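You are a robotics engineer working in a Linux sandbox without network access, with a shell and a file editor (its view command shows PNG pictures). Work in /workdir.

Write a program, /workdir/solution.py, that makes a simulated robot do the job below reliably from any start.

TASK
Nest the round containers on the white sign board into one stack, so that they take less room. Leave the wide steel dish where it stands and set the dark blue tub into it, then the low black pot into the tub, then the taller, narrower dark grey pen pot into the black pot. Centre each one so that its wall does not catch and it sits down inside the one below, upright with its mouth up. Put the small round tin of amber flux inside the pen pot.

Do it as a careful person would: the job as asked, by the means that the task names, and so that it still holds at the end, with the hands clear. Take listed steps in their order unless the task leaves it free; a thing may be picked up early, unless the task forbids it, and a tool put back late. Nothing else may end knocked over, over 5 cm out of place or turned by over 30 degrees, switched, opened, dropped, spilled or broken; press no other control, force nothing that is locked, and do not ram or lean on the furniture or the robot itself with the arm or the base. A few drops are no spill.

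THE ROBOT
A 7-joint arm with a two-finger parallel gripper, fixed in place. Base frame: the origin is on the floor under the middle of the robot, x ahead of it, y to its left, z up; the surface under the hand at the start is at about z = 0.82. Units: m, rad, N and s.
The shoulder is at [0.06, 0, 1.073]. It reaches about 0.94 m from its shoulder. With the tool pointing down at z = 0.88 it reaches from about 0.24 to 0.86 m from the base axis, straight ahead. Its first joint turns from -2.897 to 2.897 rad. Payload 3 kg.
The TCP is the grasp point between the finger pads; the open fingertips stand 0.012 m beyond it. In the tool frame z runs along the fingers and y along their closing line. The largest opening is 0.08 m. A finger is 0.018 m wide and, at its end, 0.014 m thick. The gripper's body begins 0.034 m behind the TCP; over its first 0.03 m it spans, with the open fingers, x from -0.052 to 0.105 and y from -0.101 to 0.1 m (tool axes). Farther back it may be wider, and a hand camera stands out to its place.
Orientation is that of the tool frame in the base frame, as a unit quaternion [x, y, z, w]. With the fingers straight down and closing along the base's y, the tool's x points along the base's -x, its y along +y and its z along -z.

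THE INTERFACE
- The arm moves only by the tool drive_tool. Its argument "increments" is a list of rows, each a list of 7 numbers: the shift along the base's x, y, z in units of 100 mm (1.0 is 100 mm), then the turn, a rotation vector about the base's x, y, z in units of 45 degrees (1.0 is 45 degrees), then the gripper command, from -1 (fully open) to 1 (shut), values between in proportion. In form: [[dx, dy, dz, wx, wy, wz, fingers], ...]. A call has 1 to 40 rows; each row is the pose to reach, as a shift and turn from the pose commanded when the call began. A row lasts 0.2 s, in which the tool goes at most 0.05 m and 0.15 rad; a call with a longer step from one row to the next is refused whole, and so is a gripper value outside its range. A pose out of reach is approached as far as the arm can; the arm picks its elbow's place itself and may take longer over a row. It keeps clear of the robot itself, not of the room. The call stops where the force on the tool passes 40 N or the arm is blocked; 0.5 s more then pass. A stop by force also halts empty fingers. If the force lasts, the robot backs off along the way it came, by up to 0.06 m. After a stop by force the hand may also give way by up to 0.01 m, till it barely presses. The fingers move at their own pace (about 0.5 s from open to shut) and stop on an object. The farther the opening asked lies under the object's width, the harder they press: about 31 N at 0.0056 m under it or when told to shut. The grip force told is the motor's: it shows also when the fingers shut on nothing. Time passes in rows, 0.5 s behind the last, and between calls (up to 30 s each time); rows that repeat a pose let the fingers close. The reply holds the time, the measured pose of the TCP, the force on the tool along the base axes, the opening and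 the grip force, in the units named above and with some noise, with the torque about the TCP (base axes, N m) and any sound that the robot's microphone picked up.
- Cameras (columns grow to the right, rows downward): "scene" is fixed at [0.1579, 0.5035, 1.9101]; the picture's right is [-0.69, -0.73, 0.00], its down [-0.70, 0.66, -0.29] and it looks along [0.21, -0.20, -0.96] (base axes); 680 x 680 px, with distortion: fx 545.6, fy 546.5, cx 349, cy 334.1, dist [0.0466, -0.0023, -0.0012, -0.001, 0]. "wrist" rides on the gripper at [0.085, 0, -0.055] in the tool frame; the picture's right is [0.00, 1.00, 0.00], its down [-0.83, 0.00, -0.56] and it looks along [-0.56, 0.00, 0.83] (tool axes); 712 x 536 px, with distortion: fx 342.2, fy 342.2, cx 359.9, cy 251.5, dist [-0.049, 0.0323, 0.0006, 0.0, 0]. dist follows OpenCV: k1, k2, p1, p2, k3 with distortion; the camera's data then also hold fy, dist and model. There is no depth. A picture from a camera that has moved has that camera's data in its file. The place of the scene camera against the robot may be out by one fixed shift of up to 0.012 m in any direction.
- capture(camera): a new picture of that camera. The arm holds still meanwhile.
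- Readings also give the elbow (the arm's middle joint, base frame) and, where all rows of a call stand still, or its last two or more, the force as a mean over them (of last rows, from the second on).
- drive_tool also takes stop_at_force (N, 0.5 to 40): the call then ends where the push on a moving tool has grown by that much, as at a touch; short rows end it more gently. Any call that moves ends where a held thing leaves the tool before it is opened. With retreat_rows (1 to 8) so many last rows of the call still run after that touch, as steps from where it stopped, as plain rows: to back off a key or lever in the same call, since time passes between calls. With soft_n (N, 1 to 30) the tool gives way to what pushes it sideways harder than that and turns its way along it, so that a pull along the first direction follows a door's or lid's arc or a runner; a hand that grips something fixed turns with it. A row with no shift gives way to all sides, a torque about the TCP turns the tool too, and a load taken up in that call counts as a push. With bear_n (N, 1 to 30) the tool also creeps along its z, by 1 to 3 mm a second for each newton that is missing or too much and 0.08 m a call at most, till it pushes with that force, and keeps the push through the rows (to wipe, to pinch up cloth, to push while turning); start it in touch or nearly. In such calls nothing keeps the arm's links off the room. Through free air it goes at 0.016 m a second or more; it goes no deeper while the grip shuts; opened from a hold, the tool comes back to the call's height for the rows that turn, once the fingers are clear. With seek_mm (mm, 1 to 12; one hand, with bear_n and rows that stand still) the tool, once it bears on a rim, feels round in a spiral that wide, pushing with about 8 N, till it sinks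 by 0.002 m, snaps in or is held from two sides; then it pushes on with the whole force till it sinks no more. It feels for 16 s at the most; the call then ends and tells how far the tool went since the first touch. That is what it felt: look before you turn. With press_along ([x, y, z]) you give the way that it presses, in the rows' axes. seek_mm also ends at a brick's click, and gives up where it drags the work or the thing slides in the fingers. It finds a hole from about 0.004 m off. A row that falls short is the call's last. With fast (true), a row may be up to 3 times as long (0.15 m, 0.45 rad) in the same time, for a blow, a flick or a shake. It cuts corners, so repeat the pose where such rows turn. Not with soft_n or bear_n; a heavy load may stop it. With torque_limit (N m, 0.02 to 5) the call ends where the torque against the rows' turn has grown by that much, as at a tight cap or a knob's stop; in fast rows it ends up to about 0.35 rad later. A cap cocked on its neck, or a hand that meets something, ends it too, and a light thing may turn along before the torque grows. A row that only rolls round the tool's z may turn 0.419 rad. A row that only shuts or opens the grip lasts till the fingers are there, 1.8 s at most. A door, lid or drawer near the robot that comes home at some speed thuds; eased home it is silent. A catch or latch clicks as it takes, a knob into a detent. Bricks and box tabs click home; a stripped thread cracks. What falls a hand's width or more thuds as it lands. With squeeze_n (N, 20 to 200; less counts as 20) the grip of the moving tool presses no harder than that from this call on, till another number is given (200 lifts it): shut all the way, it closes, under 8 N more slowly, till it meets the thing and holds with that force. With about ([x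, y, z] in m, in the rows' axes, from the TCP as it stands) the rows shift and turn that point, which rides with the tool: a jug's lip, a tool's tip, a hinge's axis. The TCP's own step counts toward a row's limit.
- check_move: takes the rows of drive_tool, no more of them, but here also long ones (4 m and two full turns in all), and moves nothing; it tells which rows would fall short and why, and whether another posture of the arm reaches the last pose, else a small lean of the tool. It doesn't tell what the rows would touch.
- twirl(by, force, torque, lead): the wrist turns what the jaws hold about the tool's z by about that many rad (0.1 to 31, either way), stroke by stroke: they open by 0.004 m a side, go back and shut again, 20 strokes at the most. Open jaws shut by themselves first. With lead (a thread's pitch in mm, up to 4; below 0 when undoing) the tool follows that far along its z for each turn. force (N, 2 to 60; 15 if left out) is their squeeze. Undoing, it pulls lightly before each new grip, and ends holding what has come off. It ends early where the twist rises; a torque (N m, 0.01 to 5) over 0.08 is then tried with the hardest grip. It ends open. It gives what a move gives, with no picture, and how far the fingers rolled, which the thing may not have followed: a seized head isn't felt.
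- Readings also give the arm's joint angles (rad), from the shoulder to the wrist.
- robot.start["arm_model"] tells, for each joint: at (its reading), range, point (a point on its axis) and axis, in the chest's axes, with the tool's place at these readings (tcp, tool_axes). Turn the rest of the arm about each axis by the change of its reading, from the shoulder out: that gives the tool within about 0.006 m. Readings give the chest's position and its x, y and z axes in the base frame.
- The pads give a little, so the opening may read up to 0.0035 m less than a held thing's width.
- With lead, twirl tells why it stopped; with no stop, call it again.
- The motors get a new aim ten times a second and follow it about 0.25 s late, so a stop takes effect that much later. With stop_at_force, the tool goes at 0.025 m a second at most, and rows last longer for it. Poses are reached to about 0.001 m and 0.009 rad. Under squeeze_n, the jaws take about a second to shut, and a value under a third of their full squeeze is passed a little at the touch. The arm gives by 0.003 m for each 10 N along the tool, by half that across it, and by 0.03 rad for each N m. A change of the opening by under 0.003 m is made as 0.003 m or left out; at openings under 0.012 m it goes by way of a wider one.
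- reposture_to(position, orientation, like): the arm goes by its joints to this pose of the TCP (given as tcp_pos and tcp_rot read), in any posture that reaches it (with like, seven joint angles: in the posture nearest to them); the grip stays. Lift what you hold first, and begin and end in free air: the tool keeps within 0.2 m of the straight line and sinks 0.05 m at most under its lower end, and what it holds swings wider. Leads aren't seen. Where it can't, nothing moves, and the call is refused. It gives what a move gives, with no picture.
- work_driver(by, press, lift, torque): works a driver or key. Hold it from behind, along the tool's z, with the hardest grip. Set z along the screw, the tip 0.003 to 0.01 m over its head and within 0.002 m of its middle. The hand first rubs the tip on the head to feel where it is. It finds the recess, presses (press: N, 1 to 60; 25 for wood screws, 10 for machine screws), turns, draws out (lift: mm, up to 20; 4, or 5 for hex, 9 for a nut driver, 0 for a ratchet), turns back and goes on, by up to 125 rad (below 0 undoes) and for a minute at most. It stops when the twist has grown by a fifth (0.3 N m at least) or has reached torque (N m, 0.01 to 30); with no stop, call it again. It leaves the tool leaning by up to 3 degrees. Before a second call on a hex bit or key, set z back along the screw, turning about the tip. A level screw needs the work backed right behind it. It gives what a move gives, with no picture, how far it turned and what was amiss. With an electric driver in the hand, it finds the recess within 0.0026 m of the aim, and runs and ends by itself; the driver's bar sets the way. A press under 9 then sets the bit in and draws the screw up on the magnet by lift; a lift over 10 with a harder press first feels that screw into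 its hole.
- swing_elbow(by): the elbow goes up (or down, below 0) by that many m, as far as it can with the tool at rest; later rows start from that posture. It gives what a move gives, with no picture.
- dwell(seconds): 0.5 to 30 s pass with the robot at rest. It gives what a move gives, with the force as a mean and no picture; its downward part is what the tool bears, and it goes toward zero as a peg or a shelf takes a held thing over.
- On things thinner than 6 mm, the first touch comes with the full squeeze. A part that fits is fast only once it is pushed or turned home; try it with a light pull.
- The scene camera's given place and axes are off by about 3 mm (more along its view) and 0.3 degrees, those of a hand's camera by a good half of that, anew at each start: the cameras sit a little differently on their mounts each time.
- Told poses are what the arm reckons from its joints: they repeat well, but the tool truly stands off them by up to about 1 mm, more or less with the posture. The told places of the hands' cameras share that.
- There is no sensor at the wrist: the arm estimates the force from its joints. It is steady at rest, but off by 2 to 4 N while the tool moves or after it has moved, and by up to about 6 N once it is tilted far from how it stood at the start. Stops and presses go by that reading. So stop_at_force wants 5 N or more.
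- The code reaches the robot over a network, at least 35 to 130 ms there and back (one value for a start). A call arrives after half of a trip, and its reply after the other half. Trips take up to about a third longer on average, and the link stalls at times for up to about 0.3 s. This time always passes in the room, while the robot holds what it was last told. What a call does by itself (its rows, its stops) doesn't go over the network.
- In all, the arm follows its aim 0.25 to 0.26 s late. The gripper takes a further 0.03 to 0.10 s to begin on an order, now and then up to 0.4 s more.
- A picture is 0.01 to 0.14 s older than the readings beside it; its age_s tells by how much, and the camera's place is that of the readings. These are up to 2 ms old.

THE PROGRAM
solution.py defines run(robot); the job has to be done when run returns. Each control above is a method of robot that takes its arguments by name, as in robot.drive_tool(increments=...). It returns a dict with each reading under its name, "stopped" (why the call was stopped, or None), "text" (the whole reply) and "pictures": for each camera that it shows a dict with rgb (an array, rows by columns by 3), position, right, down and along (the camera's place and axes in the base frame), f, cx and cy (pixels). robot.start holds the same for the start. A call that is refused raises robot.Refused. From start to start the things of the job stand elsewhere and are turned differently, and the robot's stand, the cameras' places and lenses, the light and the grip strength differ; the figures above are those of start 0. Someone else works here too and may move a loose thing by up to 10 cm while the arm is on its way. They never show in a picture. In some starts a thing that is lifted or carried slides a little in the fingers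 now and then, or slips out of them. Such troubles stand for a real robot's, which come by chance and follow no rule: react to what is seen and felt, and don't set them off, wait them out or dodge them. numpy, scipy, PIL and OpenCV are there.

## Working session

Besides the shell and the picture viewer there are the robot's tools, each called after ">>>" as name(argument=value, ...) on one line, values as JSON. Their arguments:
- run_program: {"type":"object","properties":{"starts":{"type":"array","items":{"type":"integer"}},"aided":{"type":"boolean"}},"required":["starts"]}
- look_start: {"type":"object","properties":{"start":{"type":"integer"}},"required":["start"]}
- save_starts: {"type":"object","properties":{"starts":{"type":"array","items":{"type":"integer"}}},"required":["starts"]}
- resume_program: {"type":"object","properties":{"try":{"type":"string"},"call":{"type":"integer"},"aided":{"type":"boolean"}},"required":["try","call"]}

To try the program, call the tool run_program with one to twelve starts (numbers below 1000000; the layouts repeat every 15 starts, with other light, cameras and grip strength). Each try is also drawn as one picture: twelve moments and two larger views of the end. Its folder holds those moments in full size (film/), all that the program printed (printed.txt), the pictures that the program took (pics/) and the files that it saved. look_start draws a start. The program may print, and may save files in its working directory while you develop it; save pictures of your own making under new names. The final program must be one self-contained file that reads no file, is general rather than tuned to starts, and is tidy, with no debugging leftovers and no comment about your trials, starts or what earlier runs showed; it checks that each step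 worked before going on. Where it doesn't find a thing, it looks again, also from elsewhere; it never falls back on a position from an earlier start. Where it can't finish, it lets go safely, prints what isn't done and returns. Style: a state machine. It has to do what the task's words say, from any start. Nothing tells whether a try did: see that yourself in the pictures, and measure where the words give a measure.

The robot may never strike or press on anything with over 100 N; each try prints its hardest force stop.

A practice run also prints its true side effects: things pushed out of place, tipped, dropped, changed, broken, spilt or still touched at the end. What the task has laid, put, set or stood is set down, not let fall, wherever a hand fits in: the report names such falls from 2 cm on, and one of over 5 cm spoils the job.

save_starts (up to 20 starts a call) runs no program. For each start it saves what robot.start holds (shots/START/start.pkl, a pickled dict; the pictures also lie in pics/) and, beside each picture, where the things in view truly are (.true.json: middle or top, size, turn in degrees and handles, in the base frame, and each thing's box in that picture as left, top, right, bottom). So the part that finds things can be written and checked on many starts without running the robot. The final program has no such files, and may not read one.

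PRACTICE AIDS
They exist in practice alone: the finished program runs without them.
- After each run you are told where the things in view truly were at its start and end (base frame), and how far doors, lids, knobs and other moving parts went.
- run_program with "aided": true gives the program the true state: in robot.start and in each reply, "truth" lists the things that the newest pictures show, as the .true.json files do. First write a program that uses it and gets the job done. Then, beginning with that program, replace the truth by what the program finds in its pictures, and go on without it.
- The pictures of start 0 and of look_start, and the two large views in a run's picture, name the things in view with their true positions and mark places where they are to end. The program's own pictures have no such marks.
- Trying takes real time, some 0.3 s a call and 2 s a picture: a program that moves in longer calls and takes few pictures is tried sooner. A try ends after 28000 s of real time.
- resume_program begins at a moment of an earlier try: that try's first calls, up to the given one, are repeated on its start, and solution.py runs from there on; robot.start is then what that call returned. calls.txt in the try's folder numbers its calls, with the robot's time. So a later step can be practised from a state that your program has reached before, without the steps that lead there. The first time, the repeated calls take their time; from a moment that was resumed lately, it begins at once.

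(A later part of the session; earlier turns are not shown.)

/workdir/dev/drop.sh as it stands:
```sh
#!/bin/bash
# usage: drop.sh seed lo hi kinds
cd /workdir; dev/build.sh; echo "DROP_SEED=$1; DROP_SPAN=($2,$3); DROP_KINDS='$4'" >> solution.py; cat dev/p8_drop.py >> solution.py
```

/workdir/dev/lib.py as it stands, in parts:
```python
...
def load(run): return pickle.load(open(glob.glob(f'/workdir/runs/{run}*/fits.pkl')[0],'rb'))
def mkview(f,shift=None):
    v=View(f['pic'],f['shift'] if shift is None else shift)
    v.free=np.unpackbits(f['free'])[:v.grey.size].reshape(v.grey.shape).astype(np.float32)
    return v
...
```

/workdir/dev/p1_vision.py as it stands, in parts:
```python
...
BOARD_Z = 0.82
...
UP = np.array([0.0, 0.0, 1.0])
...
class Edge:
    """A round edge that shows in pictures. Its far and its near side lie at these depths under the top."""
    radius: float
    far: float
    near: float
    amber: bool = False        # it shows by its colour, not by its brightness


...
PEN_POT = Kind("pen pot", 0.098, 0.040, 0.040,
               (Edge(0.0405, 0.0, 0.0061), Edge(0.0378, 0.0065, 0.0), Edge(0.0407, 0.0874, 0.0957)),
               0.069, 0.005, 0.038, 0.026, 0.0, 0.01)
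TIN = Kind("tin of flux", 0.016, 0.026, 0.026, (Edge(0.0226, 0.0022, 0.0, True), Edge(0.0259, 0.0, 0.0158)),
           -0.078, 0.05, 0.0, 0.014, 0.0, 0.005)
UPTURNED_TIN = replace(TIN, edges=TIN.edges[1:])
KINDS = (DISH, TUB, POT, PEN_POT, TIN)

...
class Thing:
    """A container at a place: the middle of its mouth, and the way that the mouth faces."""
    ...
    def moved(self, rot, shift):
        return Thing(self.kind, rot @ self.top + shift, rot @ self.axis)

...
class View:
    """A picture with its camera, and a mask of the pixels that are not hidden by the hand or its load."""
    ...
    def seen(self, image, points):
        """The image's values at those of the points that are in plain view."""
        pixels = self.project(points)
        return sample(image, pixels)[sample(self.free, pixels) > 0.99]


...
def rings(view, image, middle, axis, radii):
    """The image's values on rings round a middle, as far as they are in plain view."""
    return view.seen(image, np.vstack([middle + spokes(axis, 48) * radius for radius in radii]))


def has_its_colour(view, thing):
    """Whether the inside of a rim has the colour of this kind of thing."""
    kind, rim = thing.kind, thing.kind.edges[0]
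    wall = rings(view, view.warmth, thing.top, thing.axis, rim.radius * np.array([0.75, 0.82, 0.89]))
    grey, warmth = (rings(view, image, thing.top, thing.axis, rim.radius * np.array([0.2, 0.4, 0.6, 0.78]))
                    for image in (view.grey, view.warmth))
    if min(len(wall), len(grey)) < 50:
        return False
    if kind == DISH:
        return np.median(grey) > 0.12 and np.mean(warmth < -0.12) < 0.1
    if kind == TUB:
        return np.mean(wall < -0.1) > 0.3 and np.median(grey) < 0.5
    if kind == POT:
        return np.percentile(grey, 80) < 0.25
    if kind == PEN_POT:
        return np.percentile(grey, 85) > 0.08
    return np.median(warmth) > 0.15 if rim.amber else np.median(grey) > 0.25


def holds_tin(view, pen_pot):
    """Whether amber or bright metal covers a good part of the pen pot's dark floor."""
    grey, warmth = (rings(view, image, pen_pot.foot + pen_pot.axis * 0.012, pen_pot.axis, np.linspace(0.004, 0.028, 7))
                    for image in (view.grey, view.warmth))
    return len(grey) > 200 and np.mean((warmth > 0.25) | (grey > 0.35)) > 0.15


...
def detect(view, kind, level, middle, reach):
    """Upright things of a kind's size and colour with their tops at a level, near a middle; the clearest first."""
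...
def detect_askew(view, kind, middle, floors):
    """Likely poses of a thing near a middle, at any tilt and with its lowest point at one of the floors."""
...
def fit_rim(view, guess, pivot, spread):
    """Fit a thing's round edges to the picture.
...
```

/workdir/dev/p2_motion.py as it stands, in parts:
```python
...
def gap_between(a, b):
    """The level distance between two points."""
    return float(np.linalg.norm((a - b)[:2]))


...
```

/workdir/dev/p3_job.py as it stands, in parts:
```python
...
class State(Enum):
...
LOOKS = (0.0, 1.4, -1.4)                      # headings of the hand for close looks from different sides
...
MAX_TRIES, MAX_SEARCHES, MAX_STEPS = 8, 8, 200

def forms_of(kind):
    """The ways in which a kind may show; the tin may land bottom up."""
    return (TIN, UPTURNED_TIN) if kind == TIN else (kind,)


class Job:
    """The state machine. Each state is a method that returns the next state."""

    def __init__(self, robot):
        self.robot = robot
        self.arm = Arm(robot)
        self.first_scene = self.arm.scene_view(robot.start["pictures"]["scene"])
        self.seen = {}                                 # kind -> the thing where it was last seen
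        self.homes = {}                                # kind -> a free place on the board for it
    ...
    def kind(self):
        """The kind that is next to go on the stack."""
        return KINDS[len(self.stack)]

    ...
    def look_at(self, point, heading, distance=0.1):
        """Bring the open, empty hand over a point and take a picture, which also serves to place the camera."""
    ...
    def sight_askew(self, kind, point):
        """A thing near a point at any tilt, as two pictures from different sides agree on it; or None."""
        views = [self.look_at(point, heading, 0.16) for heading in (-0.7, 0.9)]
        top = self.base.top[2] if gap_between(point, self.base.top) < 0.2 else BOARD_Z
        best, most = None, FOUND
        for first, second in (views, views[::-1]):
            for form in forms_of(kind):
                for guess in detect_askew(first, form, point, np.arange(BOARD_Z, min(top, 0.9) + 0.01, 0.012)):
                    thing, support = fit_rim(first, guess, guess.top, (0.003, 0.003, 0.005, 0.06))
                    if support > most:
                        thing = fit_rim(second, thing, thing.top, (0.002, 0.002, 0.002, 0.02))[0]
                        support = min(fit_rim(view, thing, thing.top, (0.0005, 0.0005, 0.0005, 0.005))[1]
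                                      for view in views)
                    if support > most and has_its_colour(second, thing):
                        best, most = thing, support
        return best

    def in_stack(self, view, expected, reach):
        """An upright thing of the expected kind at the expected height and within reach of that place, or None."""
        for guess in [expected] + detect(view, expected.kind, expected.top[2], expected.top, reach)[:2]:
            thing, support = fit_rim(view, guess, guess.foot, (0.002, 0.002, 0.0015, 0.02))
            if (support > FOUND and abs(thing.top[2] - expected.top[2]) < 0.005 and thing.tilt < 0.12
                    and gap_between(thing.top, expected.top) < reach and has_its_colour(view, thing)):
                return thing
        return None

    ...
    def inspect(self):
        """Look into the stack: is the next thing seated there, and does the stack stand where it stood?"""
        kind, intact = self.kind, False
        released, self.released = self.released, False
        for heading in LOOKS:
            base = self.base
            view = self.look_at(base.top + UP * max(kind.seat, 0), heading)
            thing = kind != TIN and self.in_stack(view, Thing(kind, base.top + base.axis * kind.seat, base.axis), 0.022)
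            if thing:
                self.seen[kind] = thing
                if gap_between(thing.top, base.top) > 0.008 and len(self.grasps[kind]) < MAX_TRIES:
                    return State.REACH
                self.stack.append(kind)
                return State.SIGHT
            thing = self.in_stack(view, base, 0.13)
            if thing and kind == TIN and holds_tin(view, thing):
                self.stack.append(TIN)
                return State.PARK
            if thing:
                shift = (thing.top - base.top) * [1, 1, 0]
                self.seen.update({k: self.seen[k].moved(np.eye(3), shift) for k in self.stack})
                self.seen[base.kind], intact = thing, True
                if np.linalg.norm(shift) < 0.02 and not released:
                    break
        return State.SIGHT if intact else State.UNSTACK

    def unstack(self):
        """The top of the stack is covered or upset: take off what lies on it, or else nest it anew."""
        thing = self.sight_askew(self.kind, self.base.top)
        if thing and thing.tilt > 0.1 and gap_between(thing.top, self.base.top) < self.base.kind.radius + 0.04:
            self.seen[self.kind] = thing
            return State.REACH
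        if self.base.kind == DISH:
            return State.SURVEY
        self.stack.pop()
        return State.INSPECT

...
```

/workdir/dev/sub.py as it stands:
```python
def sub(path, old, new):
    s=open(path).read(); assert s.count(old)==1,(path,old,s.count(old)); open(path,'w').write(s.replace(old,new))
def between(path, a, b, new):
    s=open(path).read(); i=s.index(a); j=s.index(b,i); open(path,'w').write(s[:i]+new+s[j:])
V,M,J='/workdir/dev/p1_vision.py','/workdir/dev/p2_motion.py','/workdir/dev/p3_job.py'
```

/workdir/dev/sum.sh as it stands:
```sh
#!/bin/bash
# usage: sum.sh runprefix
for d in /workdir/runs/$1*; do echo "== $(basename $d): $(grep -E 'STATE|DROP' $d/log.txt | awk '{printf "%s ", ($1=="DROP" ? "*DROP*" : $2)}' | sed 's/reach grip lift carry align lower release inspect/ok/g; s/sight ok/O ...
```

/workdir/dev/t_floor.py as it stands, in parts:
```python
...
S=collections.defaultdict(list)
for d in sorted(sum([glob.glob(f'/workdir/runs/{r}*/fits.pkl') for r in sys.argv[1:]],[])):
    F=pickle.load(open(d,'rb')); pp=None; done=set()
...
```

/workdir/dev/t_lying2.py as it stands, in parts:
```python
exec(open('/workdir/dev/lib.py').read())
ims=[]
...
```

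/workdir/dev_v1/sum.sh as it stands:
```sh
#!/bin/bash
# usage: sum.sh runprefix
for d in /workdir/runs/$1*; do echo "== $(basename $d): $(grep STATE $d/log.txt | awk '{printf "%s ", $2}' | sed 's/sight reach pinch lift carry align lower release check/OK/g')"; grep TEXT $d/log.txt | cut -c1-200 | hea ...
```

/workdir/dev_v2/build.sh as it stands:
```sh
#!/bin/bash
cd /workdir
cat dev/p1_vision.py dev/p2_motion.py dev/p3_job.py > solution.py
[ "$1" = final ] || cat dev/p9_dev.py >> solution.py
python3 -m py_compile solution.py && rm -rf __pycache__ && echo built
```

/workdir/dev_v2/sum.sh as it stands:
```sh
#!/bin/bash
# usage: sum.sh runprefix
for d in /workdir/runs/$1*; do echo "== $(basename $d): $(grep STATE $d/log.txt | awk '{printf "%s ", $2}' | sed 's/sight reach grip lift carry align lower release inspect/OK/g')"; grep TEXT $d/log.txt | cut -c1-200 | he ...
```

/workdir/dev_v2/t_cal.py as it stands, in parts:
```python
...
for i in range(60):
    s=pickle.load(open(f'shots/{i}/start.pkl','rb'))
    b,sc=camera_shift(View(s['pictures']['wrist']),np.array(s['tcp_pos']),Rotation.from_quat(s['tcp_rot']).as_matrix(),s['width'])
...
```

>>> run_program(starts=[43,45,46,47,48,49], aided=true)

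```text
start 43: the program ran to its end; ended at 199 s after 122 calls; force stops 0; side effects: none; picture: runs/027_start43/film.png
truly, at the start (base frame, m): blue plastic tub middle [0.378, -0.126, 0.844], turned 117.0 degrees; steel parts dish middle [0.329, 0.191, 0.842], turned 121.0 degrees; black scrap pot middle [0.843, -0.012, 0.847], turned 116.0 degrees; pen pot middle [0.498, 0.505, 0.87], turned -85.0 degrees; tin of rosin flux middle [0.822, 0.403, 0.828], turned 8.0 degrees; curled blue liner scrap middle [0.355, -0.319, 0.834], its own corners [[0.388, -0.392, 0.837], [0.385, -0.289, 0.829], [0.389, -0.287, 0.827], [0.388, -0.387, 0.837]], 66% lying open; self-adhesive light strip middle [0.483, -0.29, 0.829], its own corners [[0.452, -0.295, 0.821], [0.831, -0.155, 0.823], [0.831, -0.155, 0.829], [0.45, -0.3, 0.821]], 98% lying open; blue backing liner middle [0.485, -0.29, 0.829], its own corners [[0.412, -0.279, 0.826], [0.83, -0.154, 0.823], [0.83, -0.154, 0.829], [0.411, -0.283, 0.822]], 99% lying open
truly, at the end (base frame, m): blue plastic tub middle [0.329, 0.191, 0.858], turned -157.0 degrees; steel parts dish middle [0.329, 0.191, 0.842], turned 121.0 degrees; black scrap pot middle [0.328, 0.191, 0.866], turned -132.0 degrees; pen pot middle [0.328, 0.191, 0.912], turned -170.0 degrees; tin of rosin flux middle [0.327, 0.19, 0.875], turned -58.0 degrees; black smartphone middle [0.643, 0.127, 0.825], turned -134.0 degrees; black smartphone side button middle [0.635, 0.082, 0.825], slid to -0.0 (shut 0.0, open 0.001)
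truly, parts that move: black smartphone side button slides from 0 (shut) to 1 (open) mm: -0 at the start, -0 to -0 on the way, -0 at the end
Done: the tub, the black pot and the pen pot are nested in the dish, with the tin inside.

start 45: the program ran to its end; ended at 204 s after 126 calls; force stops 0; side effects: none; picture: runs/027_start45/film.png
truly, at the start (base frame, m): blue plastic tub middle [0.636, 0.212, 0.843], turned -45.0 degrees; steel parts dish middle [0.426, 0.118, 0.842], turned 176.0 degrees; black scrap pot middle [0.728, 0.305, 0.847], turned -46.0 degrees; pen pot middle [0.146, 0.61, 0.869], turned -157.0 degrees; tin of rosin flux middle [0.442, 0.759, 0.828], turned 101.0 degrees
truly, at the end (base frame, m): blue plastic tub middle [0.424, 0.116, 0.858], turned -34.0 degrees; steel parts dish middle [0.426, 0.118, 0.842], turned 176.0 degrees; black scrap pot middle [0.422, 0.115, 0.866], turned -28.0 degrees; pen pot middle [0.422, 0.116, 0.913], turned 162.0 degrees; tin of rosin flux middle [0.422, 0.118, 0.876], turned -109.0 degrees; curled blue liner scrap middle [0.689, -0.046, 0.834], its own corners [[0.764, -0.073, 0.837], [0.689, -0.002, 0.829], [0.69, 0.002, 0.827], [0.76, -0.07, 0.837]], 66% lying open
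truly, parts that move: black smartphone side button slides from 0 (shut) to 1 (open) mm: -0 at the start, -0 to -0 on the way, -0 at the end
Done: the tub, the black pot and the pen pot are nested in the dish, with the tin inside.

start 46: the program ran to its end; ended at 788 s after 336 calls; force stops 1, the hardest at 50 N; side effects: none; picture: runs/027_start46/film.png
truly, at the start (base frame, m): blue plastic tub middle [0.503, 0.056, 0.844], turned -167.0 degrees; steel parts dish middle [0.263, 0.293, 0.841], turned 151.0 degrees; black scrap pot middle [0.713, 0.382, 0.847], turned -154.0 degrees; pen pot middle [0.402, 0.411, 0.869], turned 109.0 degrees; tin of rosin flux middle [0.41, 0.774, 0.828], turned 89.0 degrees; curled blue liner scrap middle [0.689, -0.046, 0.834], its own corners [[0.764, -0.073, 0.837], [0.689, -0.002, 0.829], [0.69, 0.002, 0.827], [0.76, -0.07, 0.837]], 66% lying open
truly, at the end (base frame, m): blue plastic tub middle [0.263, 0.293, 0.857], turned -95.0 degrees; steel parts dish middle [0.263, 0.293, 0.841], turned 152.0 degrees; black scrap pot middle [0.262, 0.292, 0.865], turned -95.0 degrees; pen pot middle [0.262, 0.292, 0.912], turned 154.0 degrees; tin of rosin flux middle [0.275, 0.321, 0.969], turned 40.0 degrees; curled blue liner scrap middle [0.689, -0.046, 0.834], its own corners [[0.764, -0.073, 0.837], [0.689, -0.002, 0.829], [0.69, 0.002, 0.827], [0.76, -0.07, 0.837]], 66% lying open; blue backing liner middle [0.76, 0.067, 0.829], its own corners [[0.701, 0.023, 0.826], [0.908, 0.408, 0.823], [0.908, 0.408, 0.829], [0.703, 0.02, 0.822]], 99% lying open; self-adhesive light strip middle [0.759, 0.066, 0.829], its own corners [[0.74, 0.041, 0.821], [0.909, 0.407, 0.823], [0.909, 0.407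, 0.829], [0.742, 0.036, 0.821]], 98% lying open
truly, parts that move: black smartphone side button slides from 0 (shut) to 1 (open) mm: -0 at the start, -0 to -0 on the way, -0 at the end
Not done: the tin of flux couldn't be nested in 8 tries. Still to be nested: tin of flux.

start 47: the program ran to its end; ended at 723 s after 334 calls; force stops 0; side effects: none; picture: runs/027_start47/film.png
truly, at the start (base frame, m): blue plastic tub middle [0.54, 0.106, 0.845], turned 46.0 degrees; steel parts dish middle [0.35, 0.228, 0.842], turned -156.0 degrees; black scrap pot middle [0.735, 0.389, 0.847], turned -34.0 degrees; pen pot middle [0.213, 0.536, 0.87], turned -170.0 degrees; tin of rosin flux middle [0.24, 0.704, 0.828], turned -59.0 degrees
truly, at the end (base frame, m): blue plastic tub middle [0.35, 0.228, 0.859], turned 82.0 degrees; steel parts dish middle [0.35, 0.228, 0.842], turned -156.0 degrees; black scrap pot middle [0.351, 0.228, 0.866], turned 27.0 degrees; pen pot middle [0.352, 0.228, 0.913], turned -172.0 degrees; tin of rosin flux middle [0.359, 0.258, 0.97], turned -98.0 degrees; curled blue liner scrap middle [0.653, -0.01, 0.834], its own corners [[0.728, -0.038, 0.837], [0.653, 0.033, 0.829], [0.655, 0.037, 0.827], [0.724, -0.035, 0.837]], 66% lying open; blue backing liner middle [0.725, 0.102, 0.829], its own corners [[0.665, 0.058, 0.826], [0.873, 0.443, 0.823], [0.873, 0.443, 0.829], [0.667, 0.055, 0.822]], 99% lying open; self-adhesive light strip middle [0.724, 0.101, 0.829], its own corners [[0.705, 0.076, 0.821], [0.873, 0.443, 0.823], [0.873, 0.443, 0.829], [0.707, 0.071, 0.821]], 98% lying open
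truly, parts that move: black smartphone side button slides from 0 (shut) to 1 (open) mm: -0 at the start, -0 to -0 on the way, -0 at the end
Not done: the tin of flux couldn't be nested in 8 tries. Still to be nested: tin of flux.

start 48: the program ran to its end; ended at 194 s after 124 calls; force stops 0; side effects: none; picture: runs/027_start48/film.png
truly, at the start (base frame, m): blue plastic tub middle [0.53, 0.207, 0.843], turned -122.0 degrees; steel parts dish middle [0.334, 0.337, 0.841], turned -137.0 degrees; black scrap pot middle [0.761, 0.535, 0.847], turned -139.0 degrees; pen pot middle [0.207, 0.566, 0.87], turned -177.0 degrees; tin of rosin flux middle [0.414, 0.762, 0.828], turned -65.0 degrees; curled blue liner scrap middle [0.618, -0.046, 0.834], its own corners [[0.693, -0.073, 0.837], [0.618, -0.002, 0.829], [0.619, 0.002, 0.827], [0.689, -0.07, 0.837]], 66% lying open; self-adhesive light strip middle [0.688, 0.066, 0.829], its own corners [[0.67, 0.041, 0.821], [0.838, 0.407, 0.823], [0.838, 0.407, 0.829], [0.672, 0.036, 0.821]], 98% lying open; blue backing liner middle [0.689, 0.067, 0.829], its own corners [[0.63, 0.023, 0.826], [0.837, 0.408, 0.823], [0.837, 0.408, 0.829], [0.632, 0.02, 0.822]], 99% lying open
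truly, at the end (base frame, m): blue plastic tub middle [0.333, 0.338, 0.857], turned -70.0 degrees; steel parts dish middle [0.334, 0.337, 0.841], turned -137.0 degrees; black scrap pot middle [0.331, 0.339, 0.865], turned -88.0 degrees; pen pot middle [0.332, 0.339, 0.912], turned 156.0 degrees; tin of rosin flux middle [0.337, 0.347, 0.874], turned -105.0 degrees; black smartphone middle [0.506, 0.474, 0.825], turned -89.0 degrees; black smartphone side button middle [0.532, 0.437, 0.825], slid to -0.0 (shut 0.0, open 0.001)
truly, parts that move: black smartphone side button slides from 0 (shut) to 1 (open) mm: -0 at the start, -0 to -0 on the way, -0 at the end
Done: the tub, the black pot and the pen pot are nested in the dish, with the tin inside.

start 49: the program ran to its end; ended at 215 s after 139 calls; force stops 0; side effects: none; picture: runs/027_start49/film.png
truly, at the start (base frame, m): blue plastic tub middle [0.616, 0.355, 0.844], turned 49.0 degrees; steel parts dish middle [0.324, 0.415, 0.842], turned 21.0 degrees; black scrap pot middle [0.51, 0.536, 0.847], turned 63.0 degrees; pen pot middle [0.138, 0.573, 0.869], turned 70.0 degrees; tin of rosin flux middle [-0.007, 0.865, 0.828], turned -101.0 degrees
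truly, at the end (base frame, m): blue plastic tub middle [0.326, 0.413, 0.858], turned 80.0 degrees; steel parts dish middle [0.324, 0.415, 0.842], turned 22.0 degrees; black scrap pot middle [0.323, 0.415, 0.866], turned 69.0 degrees; pen pot middle [0.323, 0.416, 0.912], turned 43.0 degrees; tin of rosin flux middle [0.325, 0.419, 0.875], turned 178.0 degrees; black smartphone middle [0.323, 0.693, 0.825], turned -44.0 degrees
truly, parts that move: black smartphone side button slides from 0 (shut) to 1 (open) mm: -0 at the start, -0 to -0 on the way, -0 at the end
Done: the tub, the black pot and the pen pot are nested in the dish, with the tin inside.
```

```bash
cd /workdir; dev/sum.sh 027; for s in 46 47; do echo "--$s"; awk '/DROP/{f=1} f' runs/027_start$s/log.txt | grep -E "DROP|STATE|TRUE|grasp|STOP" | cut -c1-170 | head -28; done
```

```text
== 027_start43: survey OK OK OK sight .. *DROP* rec OK park 
== 027_start45: survey OK OK OK sight .. *DROP* rec OK park 
== 027_start46: survey OK OK OK sight reach rec sight .. *DROP* rec sight sight_fallen reach rec sight sight_fallen search sight_fallen search sight_fallen reach grip rec sight sight_fallen reach grip rec sight sight_fallen search sight_fallen search sight_fallen reach rec sight sight_fallen reach grip rec sight sight_fallen reach grip rec sight sight_fallen reach give_up park 
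  STOP stopped in row 1: the force on the tool passed its limit at 50 N (the readings are from af
== 027_start47: survey OK OK OK sight .. *DROP* rec sight sight_fallen search sight_fallen reach grip rec sight sight_fallen reach rec sight sight_fallen search sight_fallen reach grip rec sight sight_fallen search sight_fallen reach grip rec sight sight_fallen reach rec sight sight_fallen reach grip rec sight sight_fallen reach grip rec sight sight_fallen reach give_up park 
== 027_start48: survey OK OK OK sight .. *DROP* rec OK park 
== 027_start49: survey OK OK OK sight .. *DROP* rec sight reach grip rec OK park 
--46
  DROP tin of flux at [0.275 0.319 0.987] base [0.261 0.292 0.962]
STATE recover tin of flux t=167
STATE inspect tin of flux t=170
  TRUE pen pot [0.262, 0.292, 0.912] tilt 0 z [0.862, 0.961] | tin of flux [0.275, 0.321, 0.969] tilt 0 z [0.96, 0.977]
STATE sight tin of flux t=173
STATE sight_fallen tin of flux t=186
STATE reach tin of flux t=195
  grasp [0.7  0.   0.01 0.24 0.  ] shift [ 0.1  0.8 -0.2]
STATE recover tin of flux t=230
STATE inspect tin of flux t=233
STATE sight tin of flux t=236
STATE sight_fallen tin of flux t=249
STATE search tin of flux t=258
STATE sight_fallen tin of flux t=308
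STATE search tin of flux t=318
STATE sight_fallen tin of flux t=374
STATE reach tin of flux t=383
  grasp [ 6.11  0.    0.01 -0.16  0.  ] shift [ 0.1  0.8 -0.1]
STATE grip tin of flux t=399
   mv n=5 7 p=[0.6537, 0.0584, 0.8371] w=0.0700 F=[0.2, -1.3, 0.7] q=[0.23, 0.56, -0.13, 1.88, 0.07, 0.89, 0.23] STOP stopped in row 5: the force on the tool changed by a
STATE recover tin of flux t=405
STATE inspect tin of flux t=408
STATE sight tin of flux t=414
STATE sight_fallen tin of flux t=429
STATE reach tin of flux t=437
  grasp [ 5.93  0.    0.01 -0.16  0.  ] shift [ 0.1  0.8 -0.1]
STATE grip tin of flux t=458
STATE recover tin of flux t=462
--47
  DROP tin of flux at [0.36  0.255 0.987] base [0.352 0.228 0.962]
STATE recover tin of flux t=137
STATE inspect tin of flux t=140
  TRUE pen pot [0.352, 0.228, 0.913] tilt 1 z [0.863, 0.962] | tin of flux [0.359, 0.258, 0.97] tilt 1 z [0.961, 0.978]
STATE sight tin of flux t=147
STATE sight_fallen tin of flux t=163
STATE search tin of flux t=171
STATE sight_fallen tin of flux t=227
STATE reach tin of flux t=236
  grasp [5.59 0.   0.01 0.   0.  ] shift [ 0.  -0.4 -1.4]
STATE grip tin of flux t=252
STATE recover tin of flux t=256
STATE inspect tin of flux t=260
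STATE sight tin of flux t=264
STATE sight_fallen tin of flux t=278
STATE reach tin of flux t=287
  grasp [ 5.59  0.    0.01 -0.08  0.  ] shift [ 0.  -0.4 -1.4]
STATE recover tin of flux t=308
STATE inspect tin of flux t=312
STATE sight tin of flux t=316
STATE sight_fallen tin of flux t=332
STATE search tin of flux t=340
STATE sight_fallen tin of flux t=374
STATE reach tin of flux t=385
  grasp [6.11 0.   0.01 0.   0.  ] shift [ 0.  -0.4 -1.4]
STATE grip tin of flux t=402
STATE recover tin of flux t=406
STATE inspect tin of flux t=410
```

View /workdir/runs/027_start46/film.png

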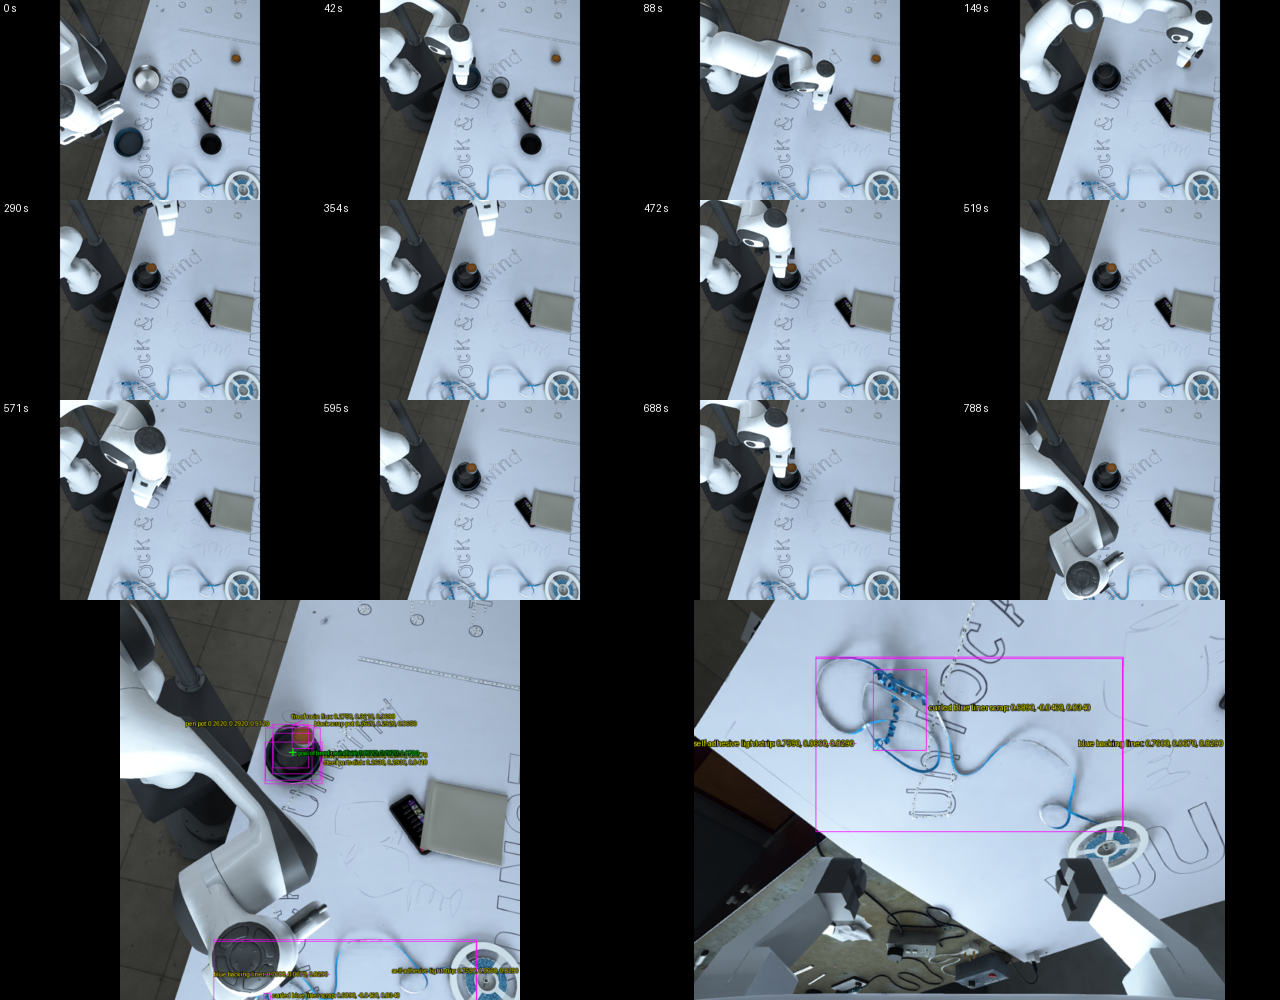

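```bash
cd /workdir; grep -n "at 50 N" runs/027_start46/log.txt | cut -c1-20; n=$(grep -n "at 50 N" runs/027_start46/log.txt | head -1 | cut -d: -f1); head -$((n+3)) runs/027_start46/log.txt | grep -v "FIT.*sight_fallen" | tail -14 | cut -c1-200; echo; awk '/DROP/{f=1} f' runs/027_start49/log.txt | grep -v "FIT.*sight_fallen" | cut -c1-200 | head -24
```

```text
1166:   mv n=3  p=[0
1167:   TEXT ['stops
1170:   TEXT ['stops
1172:   TEXT ['stops
1175:   TEXT ['stops
1177:   TEXT ['stops
1181:   TEXT ['stops
1183:   TEXT ['stops
1185:   TEXT ['stops
1188:   TEXT ['stops
1190:   TEXT ['stops
1192:   TEXT ['stops
1278:   TEXT ['stops
1280:   TEXT ['stops
   mv n=15  p=[0.657, 0.0552, 1.0205] w=0.0800 F=[0.6, 0.4, 0.5] q=[0.44, 0.21, -0.37, 1.94, 0.09, 1.0, -0.96] 
STATE reach tin of flux t=712
   mv n=13  p=[0.6825, 0.0433, 0.9779] w=0.0700 F=[-0.8, -0.2, 0.6] q=[0.39, 0.64, -0.5, 1.43, 0.41, 1.58, 0.17] 
   mv n=5  p=[0.6836, 0.0434, 0.888] w=0.0700 F=[-1.1, 0.0, 0.2] q=[0.4, 0.75, -0.49, 1.49, 0.47, 1.43, 0.13] 
   mv n=2  p=[0.6715, 0.0492, 0.8627] w=0.0700 F=[-0.6, -0.4, -0.1] q=[0.41, 0.75, -0.48, 1.56, 0.48, 1.36, 0.12] 
  FIT#867 reach tin of flux sup=0.67 top=[0.6652 0.0519 0.8356] tilt=38.7 d=[ 3.  -0.4 -2.3] err=[ 385.5 -267.2 -139.7] ttilt=0
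  grasp [ 5.93  0.    0.01 -0.24  0.  ] shift [ 0.   0.8 -0.1]
STATE grip tin of flux t=729
   mv n=2  p=[0.6718, 0.0484, 0.8518] w=0.0700 F=[-0.9, 0.5, -0.3] q=[0.4, 0.76, -0.47, 1.56, 0.5, 1.35, 0.11] 
   mv n=5 7 p=[0.6641, 0.0528, 0.8365] w=0.0700 F=[0.1, -0.9, 1.1] q=[0.41, 0.76, -0.46, 1.6, 0.51, 1.3, 0.1] 
   mv n=3  p=[0.6573, 0.0362, 0.835] w=0.0228 F=[-2.4, 1.0, 3.5] q=[0.4, 0.76, -0.47, 1.62, 0.49, 1.31, 0.1] STOP stopped in row 1: the force on the tool passed its limit at 50 N (the readings are fro
   TEXT ['stops so far: 1, the hardest at 50 N']
STATE recover tin of flux t=733
   mv n=3  p=[0.6575, 0.0341, 0.8353] w=0.0696 F=[-0.8, -0.5, -0.7] q=[0.4, 0.76, -0.47, 1.62, 0.49, 1.31, 0.1] 

  DROP tin of flux at [0.244 0.627 0.928] base [0.324 0.417 0.963]
   mv n=4  p=[0.2438, 0.6275, 0.9462] w=0.0623 F=[1.4, -0.1, -1.4] q=[0.62, 0.55, 0.81, 1.86, -0.88, 0.93, -1.61] 
   mv n=4  p=[0.2438, 0.6276, 0.9462] w=0.0000 F=[1.4, -0.2, -1.4] q=[0.62, 0.55, 0.81, 1.86, -0.88, 0.93, -1.61] 
STATE recover tin of flux t=146
   mv n=3  p=[0.2438, 0.6276, 0.9462] w=0.0701 F=[1.4, -0.2, -1.4] q=[0.62, 0.55, 0.81, 1.86, -0.88, 0.93, -1.61] 
   mv n=5  p=[0.2318, 0.6243, 0.9838] w=0.0701 F=[0.3, -0.7, -1.1] q=[0.59, 0.48, 0.86, 1.86, -0.81, 0.98, -1.65] 
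STATE inspect tin of flux t=149
   mv n=23  p=[0.3241, 0.4172, 1.064] w=0.0800 F=[-0.7, -0.9, 0.0] q=[0.22, -0.21, 0.75, 2.26, 0.17, 1.04, -0.13] 
  TRUE tin of flux [0.229, 0.614, 0.828] tilt 0 z [0.82, 0.836]
  FIT#43 inspect pen pot sup=0.74 top=[0.324  0.4172 0.9633] tilt=3.2 d=[ 0.  -0.1 -0.1] err=[-1.4 -0.2  2.4] ttilt=1
STATE sight tin of flux t=154
   mv n=8  p=[0.2447, 0.6288, 0.9998] w=0.0800 F=[-0.8, -2.2, -1.7] q=[0.61, 0.53, 0.8, 1.7, -0.42, 1.1, 0.26] 
  FIT#44 sight tin of flux sup=0.87 top=[0.2289 0.6164 0.8373] tilt=1.3 d=[ 0.4 -0.4  1.3] err=[-0.1  2.6  1.3] ttilt=0
STATE reach tin of flux t=158
   mv n=5  p=[0.2286, 0.6153, 0.9687] w=0.0701 F=[-0.1, -0.1, 1.5] q=[0.52, 0.53, 0.88, 1.84, -0.48, 0.97, -0.15] 
   mv n=4  p=[0.2294, 0.615, 0.8915] w=0.0701 F=[-0.7, -2.6, 0.6] q=[0.58, 0.66, 0.8, 1.86, -0.6, 0.87, -0.08] 
   mv n=3  p=[0.2294, 0.6155, 0.8615] w=0.0701 F=[-2.5, -1.2, 1.4] q=[0.61, 0.71, 0.76, 1.85, -0.64, 0.82, -0.05] 
  FIT#45 reach tin of flux sup=0.68 top=[0.2281 0.6157 0.8373] tilt=0.9 d=[-0.9 -0.7  0. ] err=[-1.   1.8  1.3] ttilt=0
  grasp [1.75 0.   0.01 0.   0.  ] shift [-0.9  0.3  3.4]
STATE grip tin of flux t=165
   mv n=1  p=[0.2278, 0.6156, 0.8537] w=0.0701 F=[-1.5, -0.5, 0.6] q=[0.62, 0.72, 0.74, 1.85, -0.65, 0.81, -0.04] 
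   mv n=5 7 p=[0.228, 0.6158, 0.8426] w=0.0701 F=[-1.0, -4.1, 6.8] q=[0.64, 0.74, 0.72, 1.85, -0.67, 0.79, -0.03] STOP stopped in row 5: the force on the tool changed by as much as was asked; the comm
   mv n=1  p=[0.2282, 0.6155, 0.8447] w=0.0701 F=[-0.4, -1.9, 0.4] q=[0.63, 0.73, 0.73, 1.85, -0.66, 0.79, -0.03] 
STATE recover tin of flux t=169
```

```bash
cd /workdir; cat > /tmp/e.py <<'E'
exec(open('/workdir/dev/sub.py').read())
sub(V,'UPTURNED_TIN = replace(TIN, edges=TIN.edges[1:])\n','')
sub(V,'''    return np.median(warmth) > 0.15 if rim.amber else np.median(grey) > 0.25''','''    return np.median(warmth) > 0.15''')
between(J,'def forms_of(kind):','class Job:','')
between(J,'''        for first, second in (views, views[::-1]):''','''    def in_stack''','''        for first, second in (views, views[::-1]):
            for guess in detect_askew(first, kind, point, np.arange(BOARD_Z, min(top, 0.9) + 0.01, 0.012)):
                thing, support = fit_rim(first, guess, guess.top, (0.003, 0.003, 0.005, 0.06))
                if support > most:
                    thing = fit_rim(second, thing, thing.top, (0.002, 0.002, 0.002, 0.02))[0]
                    support = min(fit_rim(view, thing, thing.top, (0.0005, 0.0005, 0.0005, 0.005))[1] for view in views)
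                if support > most and has_its_colour(second, thing):
                    best, most = thing, support
        return best

''')
between(J,'        kind, intact = self.kind, False','    def unstack','''        kind, intact = self.kind, False
        released, self.released = self.released, False
        for heading in LOOKS:
            base = self.base
            view = self.look_at(base.top + UP * max(kind.seat, 0), heading)
            seat, reach = (kind.height, 0.05) if kind == TIN else (kind.seat, 0.022)   # a tin may perch on the rim
            thing = self.in_stack(view, Thing(kind, base.top + base.axis * seat, base.axis), reach)
            if thing:
                self.seen[kind] = thing
                if kind == TIN or (gap_between(thing.top, base.top) > 0.008 and len(self.grasps[kind]) < MAX_TRIES):
                    return State.REACH
                self.stack.append(kind)
                return State.SIGHT
            thing = self.in_stack(view, base, 0.13)
            if thing and kind == TIN and holds_tin(view, thing):
                self.stack.append(TIN)
                return State.PARK
            if thing:
                shift = (thing.top - base.top) * [1, 1, 0]
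                self.seen.update({k: self.seen[k].moved(np.eye(3), shift) for k in self.stack})
                self.seen[base.kind], intact = thing, True
                if np.linalg.norm(shift) < 0.02 and not released:
                    break
        return State.SIGHT if intact else State.UNSTACK

''')
E
python3 /tmp/e.py; cat dev/t_lying2.py; cat > dev/t_rimdark.py <<'E'
exec(open('/workdir/dev/lib.py').read())
A=[]
for d in sorted(sum([glob.glob(f'/workdir/runs/{r}*/fits.pkl') for r in sys.argv[1:]],[])):
    for f in pickle.load(open(d,'rb')):
        if f['kind']!='pen pot' or not f['truth'] or f['state'] not in('sight','inspect','sight_fallen'): continue
        th=Thing(PEN_POT,*f['res'][:2]); ok=np.linalg.norm(th.middle-f['truth']['centre'])<0.005
        if not ok and (f['res'][2]<0.45 or np.linalg.norm(th.middle-f['truth']['centre'])<0.1): continue
        v=mkview(f); g=rings(v,v.grey,th.top-th.axis*0.002,th.axis,[0.039])
        if len(g)>10: A.append([ok,th.tilt>1,f['res'][2],np.median(g)])
A=np.array(A)
for ok in(1,0):
  for ly in(0,1):
    a=A[(A[:,0]==ok)&(A[:,1]==ly)]
    if len(a): print('true' if ok else 'false','lying' if ly else 'up',len(a),'sup',np.percentile(a[:,2],[0,50,100]).round(2),'rim grey',np.percentile(a[:,3],[0,10,50,90,100]).round(2))
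S=[]
for d in sorted(glob.glob('/workdir/shots/*/start.pkl')):
    st=pickle.load(open(d,'rb')); v=View(st['pictures']['scene'])
    T=json.load(open(glob.glob(d.replace('start.pkl','pics/*scene*.true.json'))[0])); T=T if isinstance(T,list) else T.get('things',T.get('truth'))
    t=[x for x in T if 'pen pot' in x['name']]
    if not t: continue
    c=np.array(t[0]['centre']); ths=[x for x in detect(v,PEN_POT,BOARD_Z+.098,c,0.03) if gap(x.top,c)<0.02] if (gap:=gap_between) else 0
    if ths: S.append(np.median(rings(v,v.grey,ths[0].top-UP*0.002,UP,[0.039])))
print('scene',len(S),np.percentile(S,[0,50,90,100]).round(2))
E
python3 dev/t_rimdark.py 024 025 026 027
```

```text
exec(open('/workdir/dev/lib.py').read())
ims=[]
for f in pickle.load(open('/workdir/pics/lying.pkl','rb')):
    v=mkview(f); c=np.array(f['truth']['centre']); t0=time.time()
    G=detect_askew(v,PEN_POT,c+[.02,-.02,0],[BOARD_Z]); t1=time.time()
    fits=[fit_rim(v,g,g.middle,(0.003,0.003,0.005,0.06)) for g in G]
    th,s=max(fits,key=lambda p:p[1])
    print('%.1fs %.1fs'%(t1-t0,time.time()-t1),'guess err',[int(1000*np.linalg.norm(g.middle-c)) for g in G],'best %.2f'%s,np.round((th.middle-c)*1000),round(np.degrees(th.tilt)))
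    ims.append(crop(v,f['pic'],c+lattice(*[[-.055,.055]]*3),[(edge_pixels(v,th,spokes(th.axis,48))[0],(0,255,0))],size=300))
save('a',ims,4)
true up 81 sup [0.59 0.82 0.93] rim grey [0.14 0.17 0.2  0.23 0.24]
true lying 101 sup [0.41 0.57 0.91] rim grey [0.18 0.21 0.27 0.46 0.53]
false up 99 sup [0.45 0.5  0.66] rim grey [0.04 0.1  0.16 0.73 0.94]
false lying 197 sup [0.45 0.53 0.78] rim grey [0.   0.08 0.38 0.76 0.97]
scene 60 [0.24 0.35 0.46 0.51]
```

```bash
cd /workdir; cat > /tmp/e.py <<'E'
exec(open('/workdir/dev/sub.py').read())
sub(V,'''        return np.percentile(grey, 85) > 0.08
''','''        band = rings(view, view.grey, thing.top - thing.axis * 0.002, thing.axis, [0.039])
        return np.percentile(grey, 85) > 0.08 and np.sum(band < 0.6) > len(band) / 2
''')
sub(V,'''"""Whether the inside of a rim has the colour of this kind of thing."""''','''"""Whether a rim and its inside have the colour of this kind of thing."""''')
E
python3 /tmp/e.py; python3 dev/t_detect.py | tail -5; dev/drop.sh 1 0.2 1.0 "pen pot,tin of flux"
```

```text
  FP [] 0 
  MISS []
tin of flux 59 [1. 1. 1. 1.] [0.0078 0.017 ] 
  FP [] 0 
  MISS []
built
```

>>> run_program(starts=[46,47,50,51,52,53], aided=true)

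```text
start 46: the program ran to its end; ended at 225 s after 127 calls; force stops 0; side effects: none; picture: runs/028_start46/film.png
truly, at the start (base frame, m): blue plastic tub middle [0.503, 0.056, 0.844], turned -167.0 degrees; steel parts dish middle [0.263, 0.293, 0.841], turned 151.0 degrees; black scrap pot middle [0.713, 0.382, 0.847], turned -154.0 degrees; pen pot middle [0.402, 0.411, 0.869], turned 109.0 degrees; tin of rosin flux middle [0.41, 0.774, 0.828], turned 89.0 degrees; curled blue liner scrap middle [0.689, -0.046, 0.834], its own corners [[0.764, -0.073, 0.837], [0.689, -0.002, 0.829], [0.69, 0.002, 0.827], [0.76, -0.07, 0.837]], 66% lying open
truly, at the end (base frame, m): blue plastic tub middle [0.265, 0.295, 0.857], turned -96.0 degrees; steel parts dish middle [0.263, 0.293, 0.841], turned 152.0 degrees; black scrap pot middle [0.259, 0.296, 0.865], turned -100.0 degrees; pen pot middle [0.259, 0.296, 0.911], turned 148.0 degrees; tin of rosin flux middle [0.264, 0.298, 0.893], turned -6.0 degrees
truly, parts that move: black smartphone side button slides from 0 (shut) to 1 (open) mm: -0 at the start, -0 to -0 on the way, -0 at the end
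Done: the tub, the black pot and the pen pot are nested in the dish, with the tin inside.

start 47: the program ran to its end; ended at 249 s after 150 calls; force stops 0; side effects: none; picture: runs/028_start47/film.png
truly, at the start (base frame, m): blue plastic tub middle [0.54, 0.106, 0.845], turned 46.0 degrees; steel parts dish middle [0.35, 0.228, 0.842], turned -156.0 degrees; black scrap pot middle [0.735, 0.389, 0.847], turned -34.0 degrees; pen pot middle [0.213, 0.536, 0.87], turned -170.0 degrees; tin of rosin flux middle [0.24, 0.704, 0.828], turned -59.0 degrees
truly, at the end (base frame, m): blue plastic tub middle [0.35, 0.227, 0.859], turned 102.0 degrees; steel parts dish middle [0.35, 0.228, 0.842], turned -156.0 degrees; black scrap pot middle [0.348, 0.231, 0.866], turned 22.0 degrees; pen pot middle [0.348, 0.231, 0.913], turned 157.0 degrees; tin of rosin flux middle [0.35, 0.232, 0.876], turned -71.0 degrees; black smartphone middle [0.542, 0.509, 0.825], turned -89.0 degrees
truly, parts that move: black smartphone side button slides from 0 (shut) to 1 (open) mm: -0 at the start, -0 to -0 on the way, -0 at the end
Done: the tub, the black pot and the pen pot are nested in the dish, with the tin inside.

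start 50: the program ran to its end; ended at 317 s after 174 calls; force stops 0; side effects: none; picture: runs/028_start50/film.png
truly, at the start (base frame, m): blue plastic tub middle [0.364, 0.326, 0.843], turned -101.0 degrees; steel parts dish middle [0.182, 0.5, 0.842], turned 76.0 degrees; black scrap pot middle [0.663, 0.585, 0.847], turned -140.0 degrees; pen pot middle [0.07, 0.695, 0.87], turned 96.0 degrees; tin of rosin flux middle [0.325, 0.767, 0.828], turned 71.0 degrees
truly, at the end (base frame, m): blue plastic tub middle [0.182, 0.5, 0.858], turned -78.0 degrees; steel parts dish middle [0.182, 0.5, 0.842], turned 76.0 degrees; black scrap pot middle [0.183, 0.495, 0.866], turned -84.0 degrees; pen pot middle [0.183, 0.495, 0.912], turned 65.0 degrees; tin of rosin flux middle [0.182, 0.497, 0.875], turned 40.0 degrees; black smartphone middle [0.436, 0.544, 0.825], turned -89.0 degrees; black smartphone side button middle [0.461, 0.507, 0.825], slid to -0.0 (shut 0.0, open 0.001)
truly, parts that move: black smartphone side button slides from 0 (shut) to 1 (open) mm: -0 at the start, -0 to -0 on the way, -0 at the end
Done: the tub, the black pot and the pen pot are nested in the dish, with the tin inside.

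start 51: the program ran to its end; ended at 483 s after 231 calls; force stops 0; side effects: pen pot tipped; pen pot is still touched; picture: runs/028_start51/film.png
truly, at the start (base frame, m): blue plastic tub middle [0.629, 0.036, 0.844], turned -104.0 degrees; steel parts dish middle [0.386, 0.356, 0.841], turned 153.0 degrees; black scrap pot middle [0.784, 0.293, 0.847], turned 38.0 degrees; pen pot middle [0.259, 0.263, 0.869], turned -52.0 degrees; tin of rosin flux middle [0.446, 0.763, 0.828], turned -180.0 degrees
truly, at the end (base frame, m): blue plastic tub middle [0.384, 0.355, 0.857], turned -59.0 degrees; steel parts dish middle [0.386, 0.356, 0.841], turned 153.0 degrees; black scrap pot middle [0.384, 0.356, 0.865], turned 64.0 degrees; pen pot middle [0.092, 0.164, 0.789], turned -97.0 degrees; tin of rosin flux middle [0.446, 0.763, 0.828], turned -180.0 degrees
truly, parts that move: black smartphone side button slides from 0 (shut) to 1 (open) mm: -0 at the start, -0 to -0 on the way, -0 at the end
Not done: the pen pot wasn't found. Still to be nested: pen pot, tin of flux.

start 52: the program ran to its end; ended at 210 s after 140 calls; force stops 0; side effects: none; picture: runs/028_start52/film.png
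truly, at the start (base frame, m): blue plastic tub middle [0.463, 0.131, 0.844], turned -55.0 degrees; steel parts dish middle [0.366, 0.281, 0.841], turned -48.0 degrees; black scrap pot middle [0.708, 0.443, 0.847], turned 22.0 degrees; pen pot middle [0.115, 0.648, 0.869], turned 138.0 degrees; tin of rosin flux middle [0.46, 0.762, 0.828], turned -135.0 degrees; curled blue liner scrap middle [0.618, -0.046, 0.834], its own corners [[0.693, -0.073, 0.837], [0.618, -0.002, 0.829], [0.619, 0.002, 0.827], [0.689, -0.07, 0.837]], 66% lying open; self-adhesive light strip middle [0.688, 0.066, 0.829], its own corners [[0.67, 0.041, 0.821], [0.838, 0.407, 0.823], [0.838, 0.407, 0.829], [0.672, 0.036, 0.821]], 98% lying open; blue backing liner middle [0.689, 0.067, 0.829], its own corners [[0.63, 0.023, 0.826], [0.837, 0.408, 0.823], [0.837, 0.408, 0.829], [0.632, 0.02, 0.822]], 99% lying open
truly, at the end (base frame, m): blue plastic tub middle [0.366, 0.28, 0.857], turned -5.0 degrees; steel parts dish middle [0.366, 0.281, 0.841], turned -48.0 degrees; black scrap pot middle [0.366, 0.279, 0.865], turned 32.0 degrees; pen pot middle [0.366, 0.279, 0.912], turned 91.0 degrees; tin of rosin flux middle [0.366, 0.28, 0.875], turned 154.0 degrees; black smartphone side button middle [0.532, 0.437, 0.825], slid to -0.0 (shut 0.0, open 0.001); black smartphone middle [0.506, 0.474, 0.825], turned -89.0 degrees
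truly, parts that move: black smartphone side button slides from 0 (shut) to 1 (open) mm: -0 at the start, -0 to -0 on the way, -0 at the end
Done: the tub, the black pot and the pen pot are nested in the dish, with the tin inside.

start 53: the program ran to its end; ended at 1040 s after 355 calls; force stops 0; side effects: pen pot tipped; picture: runs/028_start53/film.png
truly, at the start (base frame, m): blue plastic tub middle [0.606, 0.077, 0.843], turned 70.0 degrees; steel parts dish middle [0.24, 0.243, 0.841], turned -155.0 degrees; black scrap pot middle [0.73, 0.25, 0.847], turned 38.0 degrees; pen pot middle [0.145, 0.434, 0.869], turned -93.0 degrees; tin of rosin flux middle [0.27, 0.645, 0.828], turned -136.0 degrees; black smartphone middle [0.577, 0.403, 0.825], turned -89.0 degrees
truly, at the end (base frame, m): blue plastic tub middle [0.24, 0.243, 0.857], turned -153.0 degrees; steel parts dish middle [0.24, 0.243, 0.841], turned -155.0 degrees; black scrap pot middle [0.241, 0.242, 0.865], turned 162.0 degrees; pen pot middle [0.222, 0.483, 0.86], turned -22.0 degrees; tin of rosin flux middle [0.27, 0.645, 0.828], turned -136.0 degrees
truly, parts that move: black smartphone side button slides from 0 (shut) to 1 (open) mm: -0 at the start, -0 to -0 on the way, -0 at the end
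Not done: the pen pot couldn't be nested in 8 tries. Still to be nested: pen pot, tin of flux.
```

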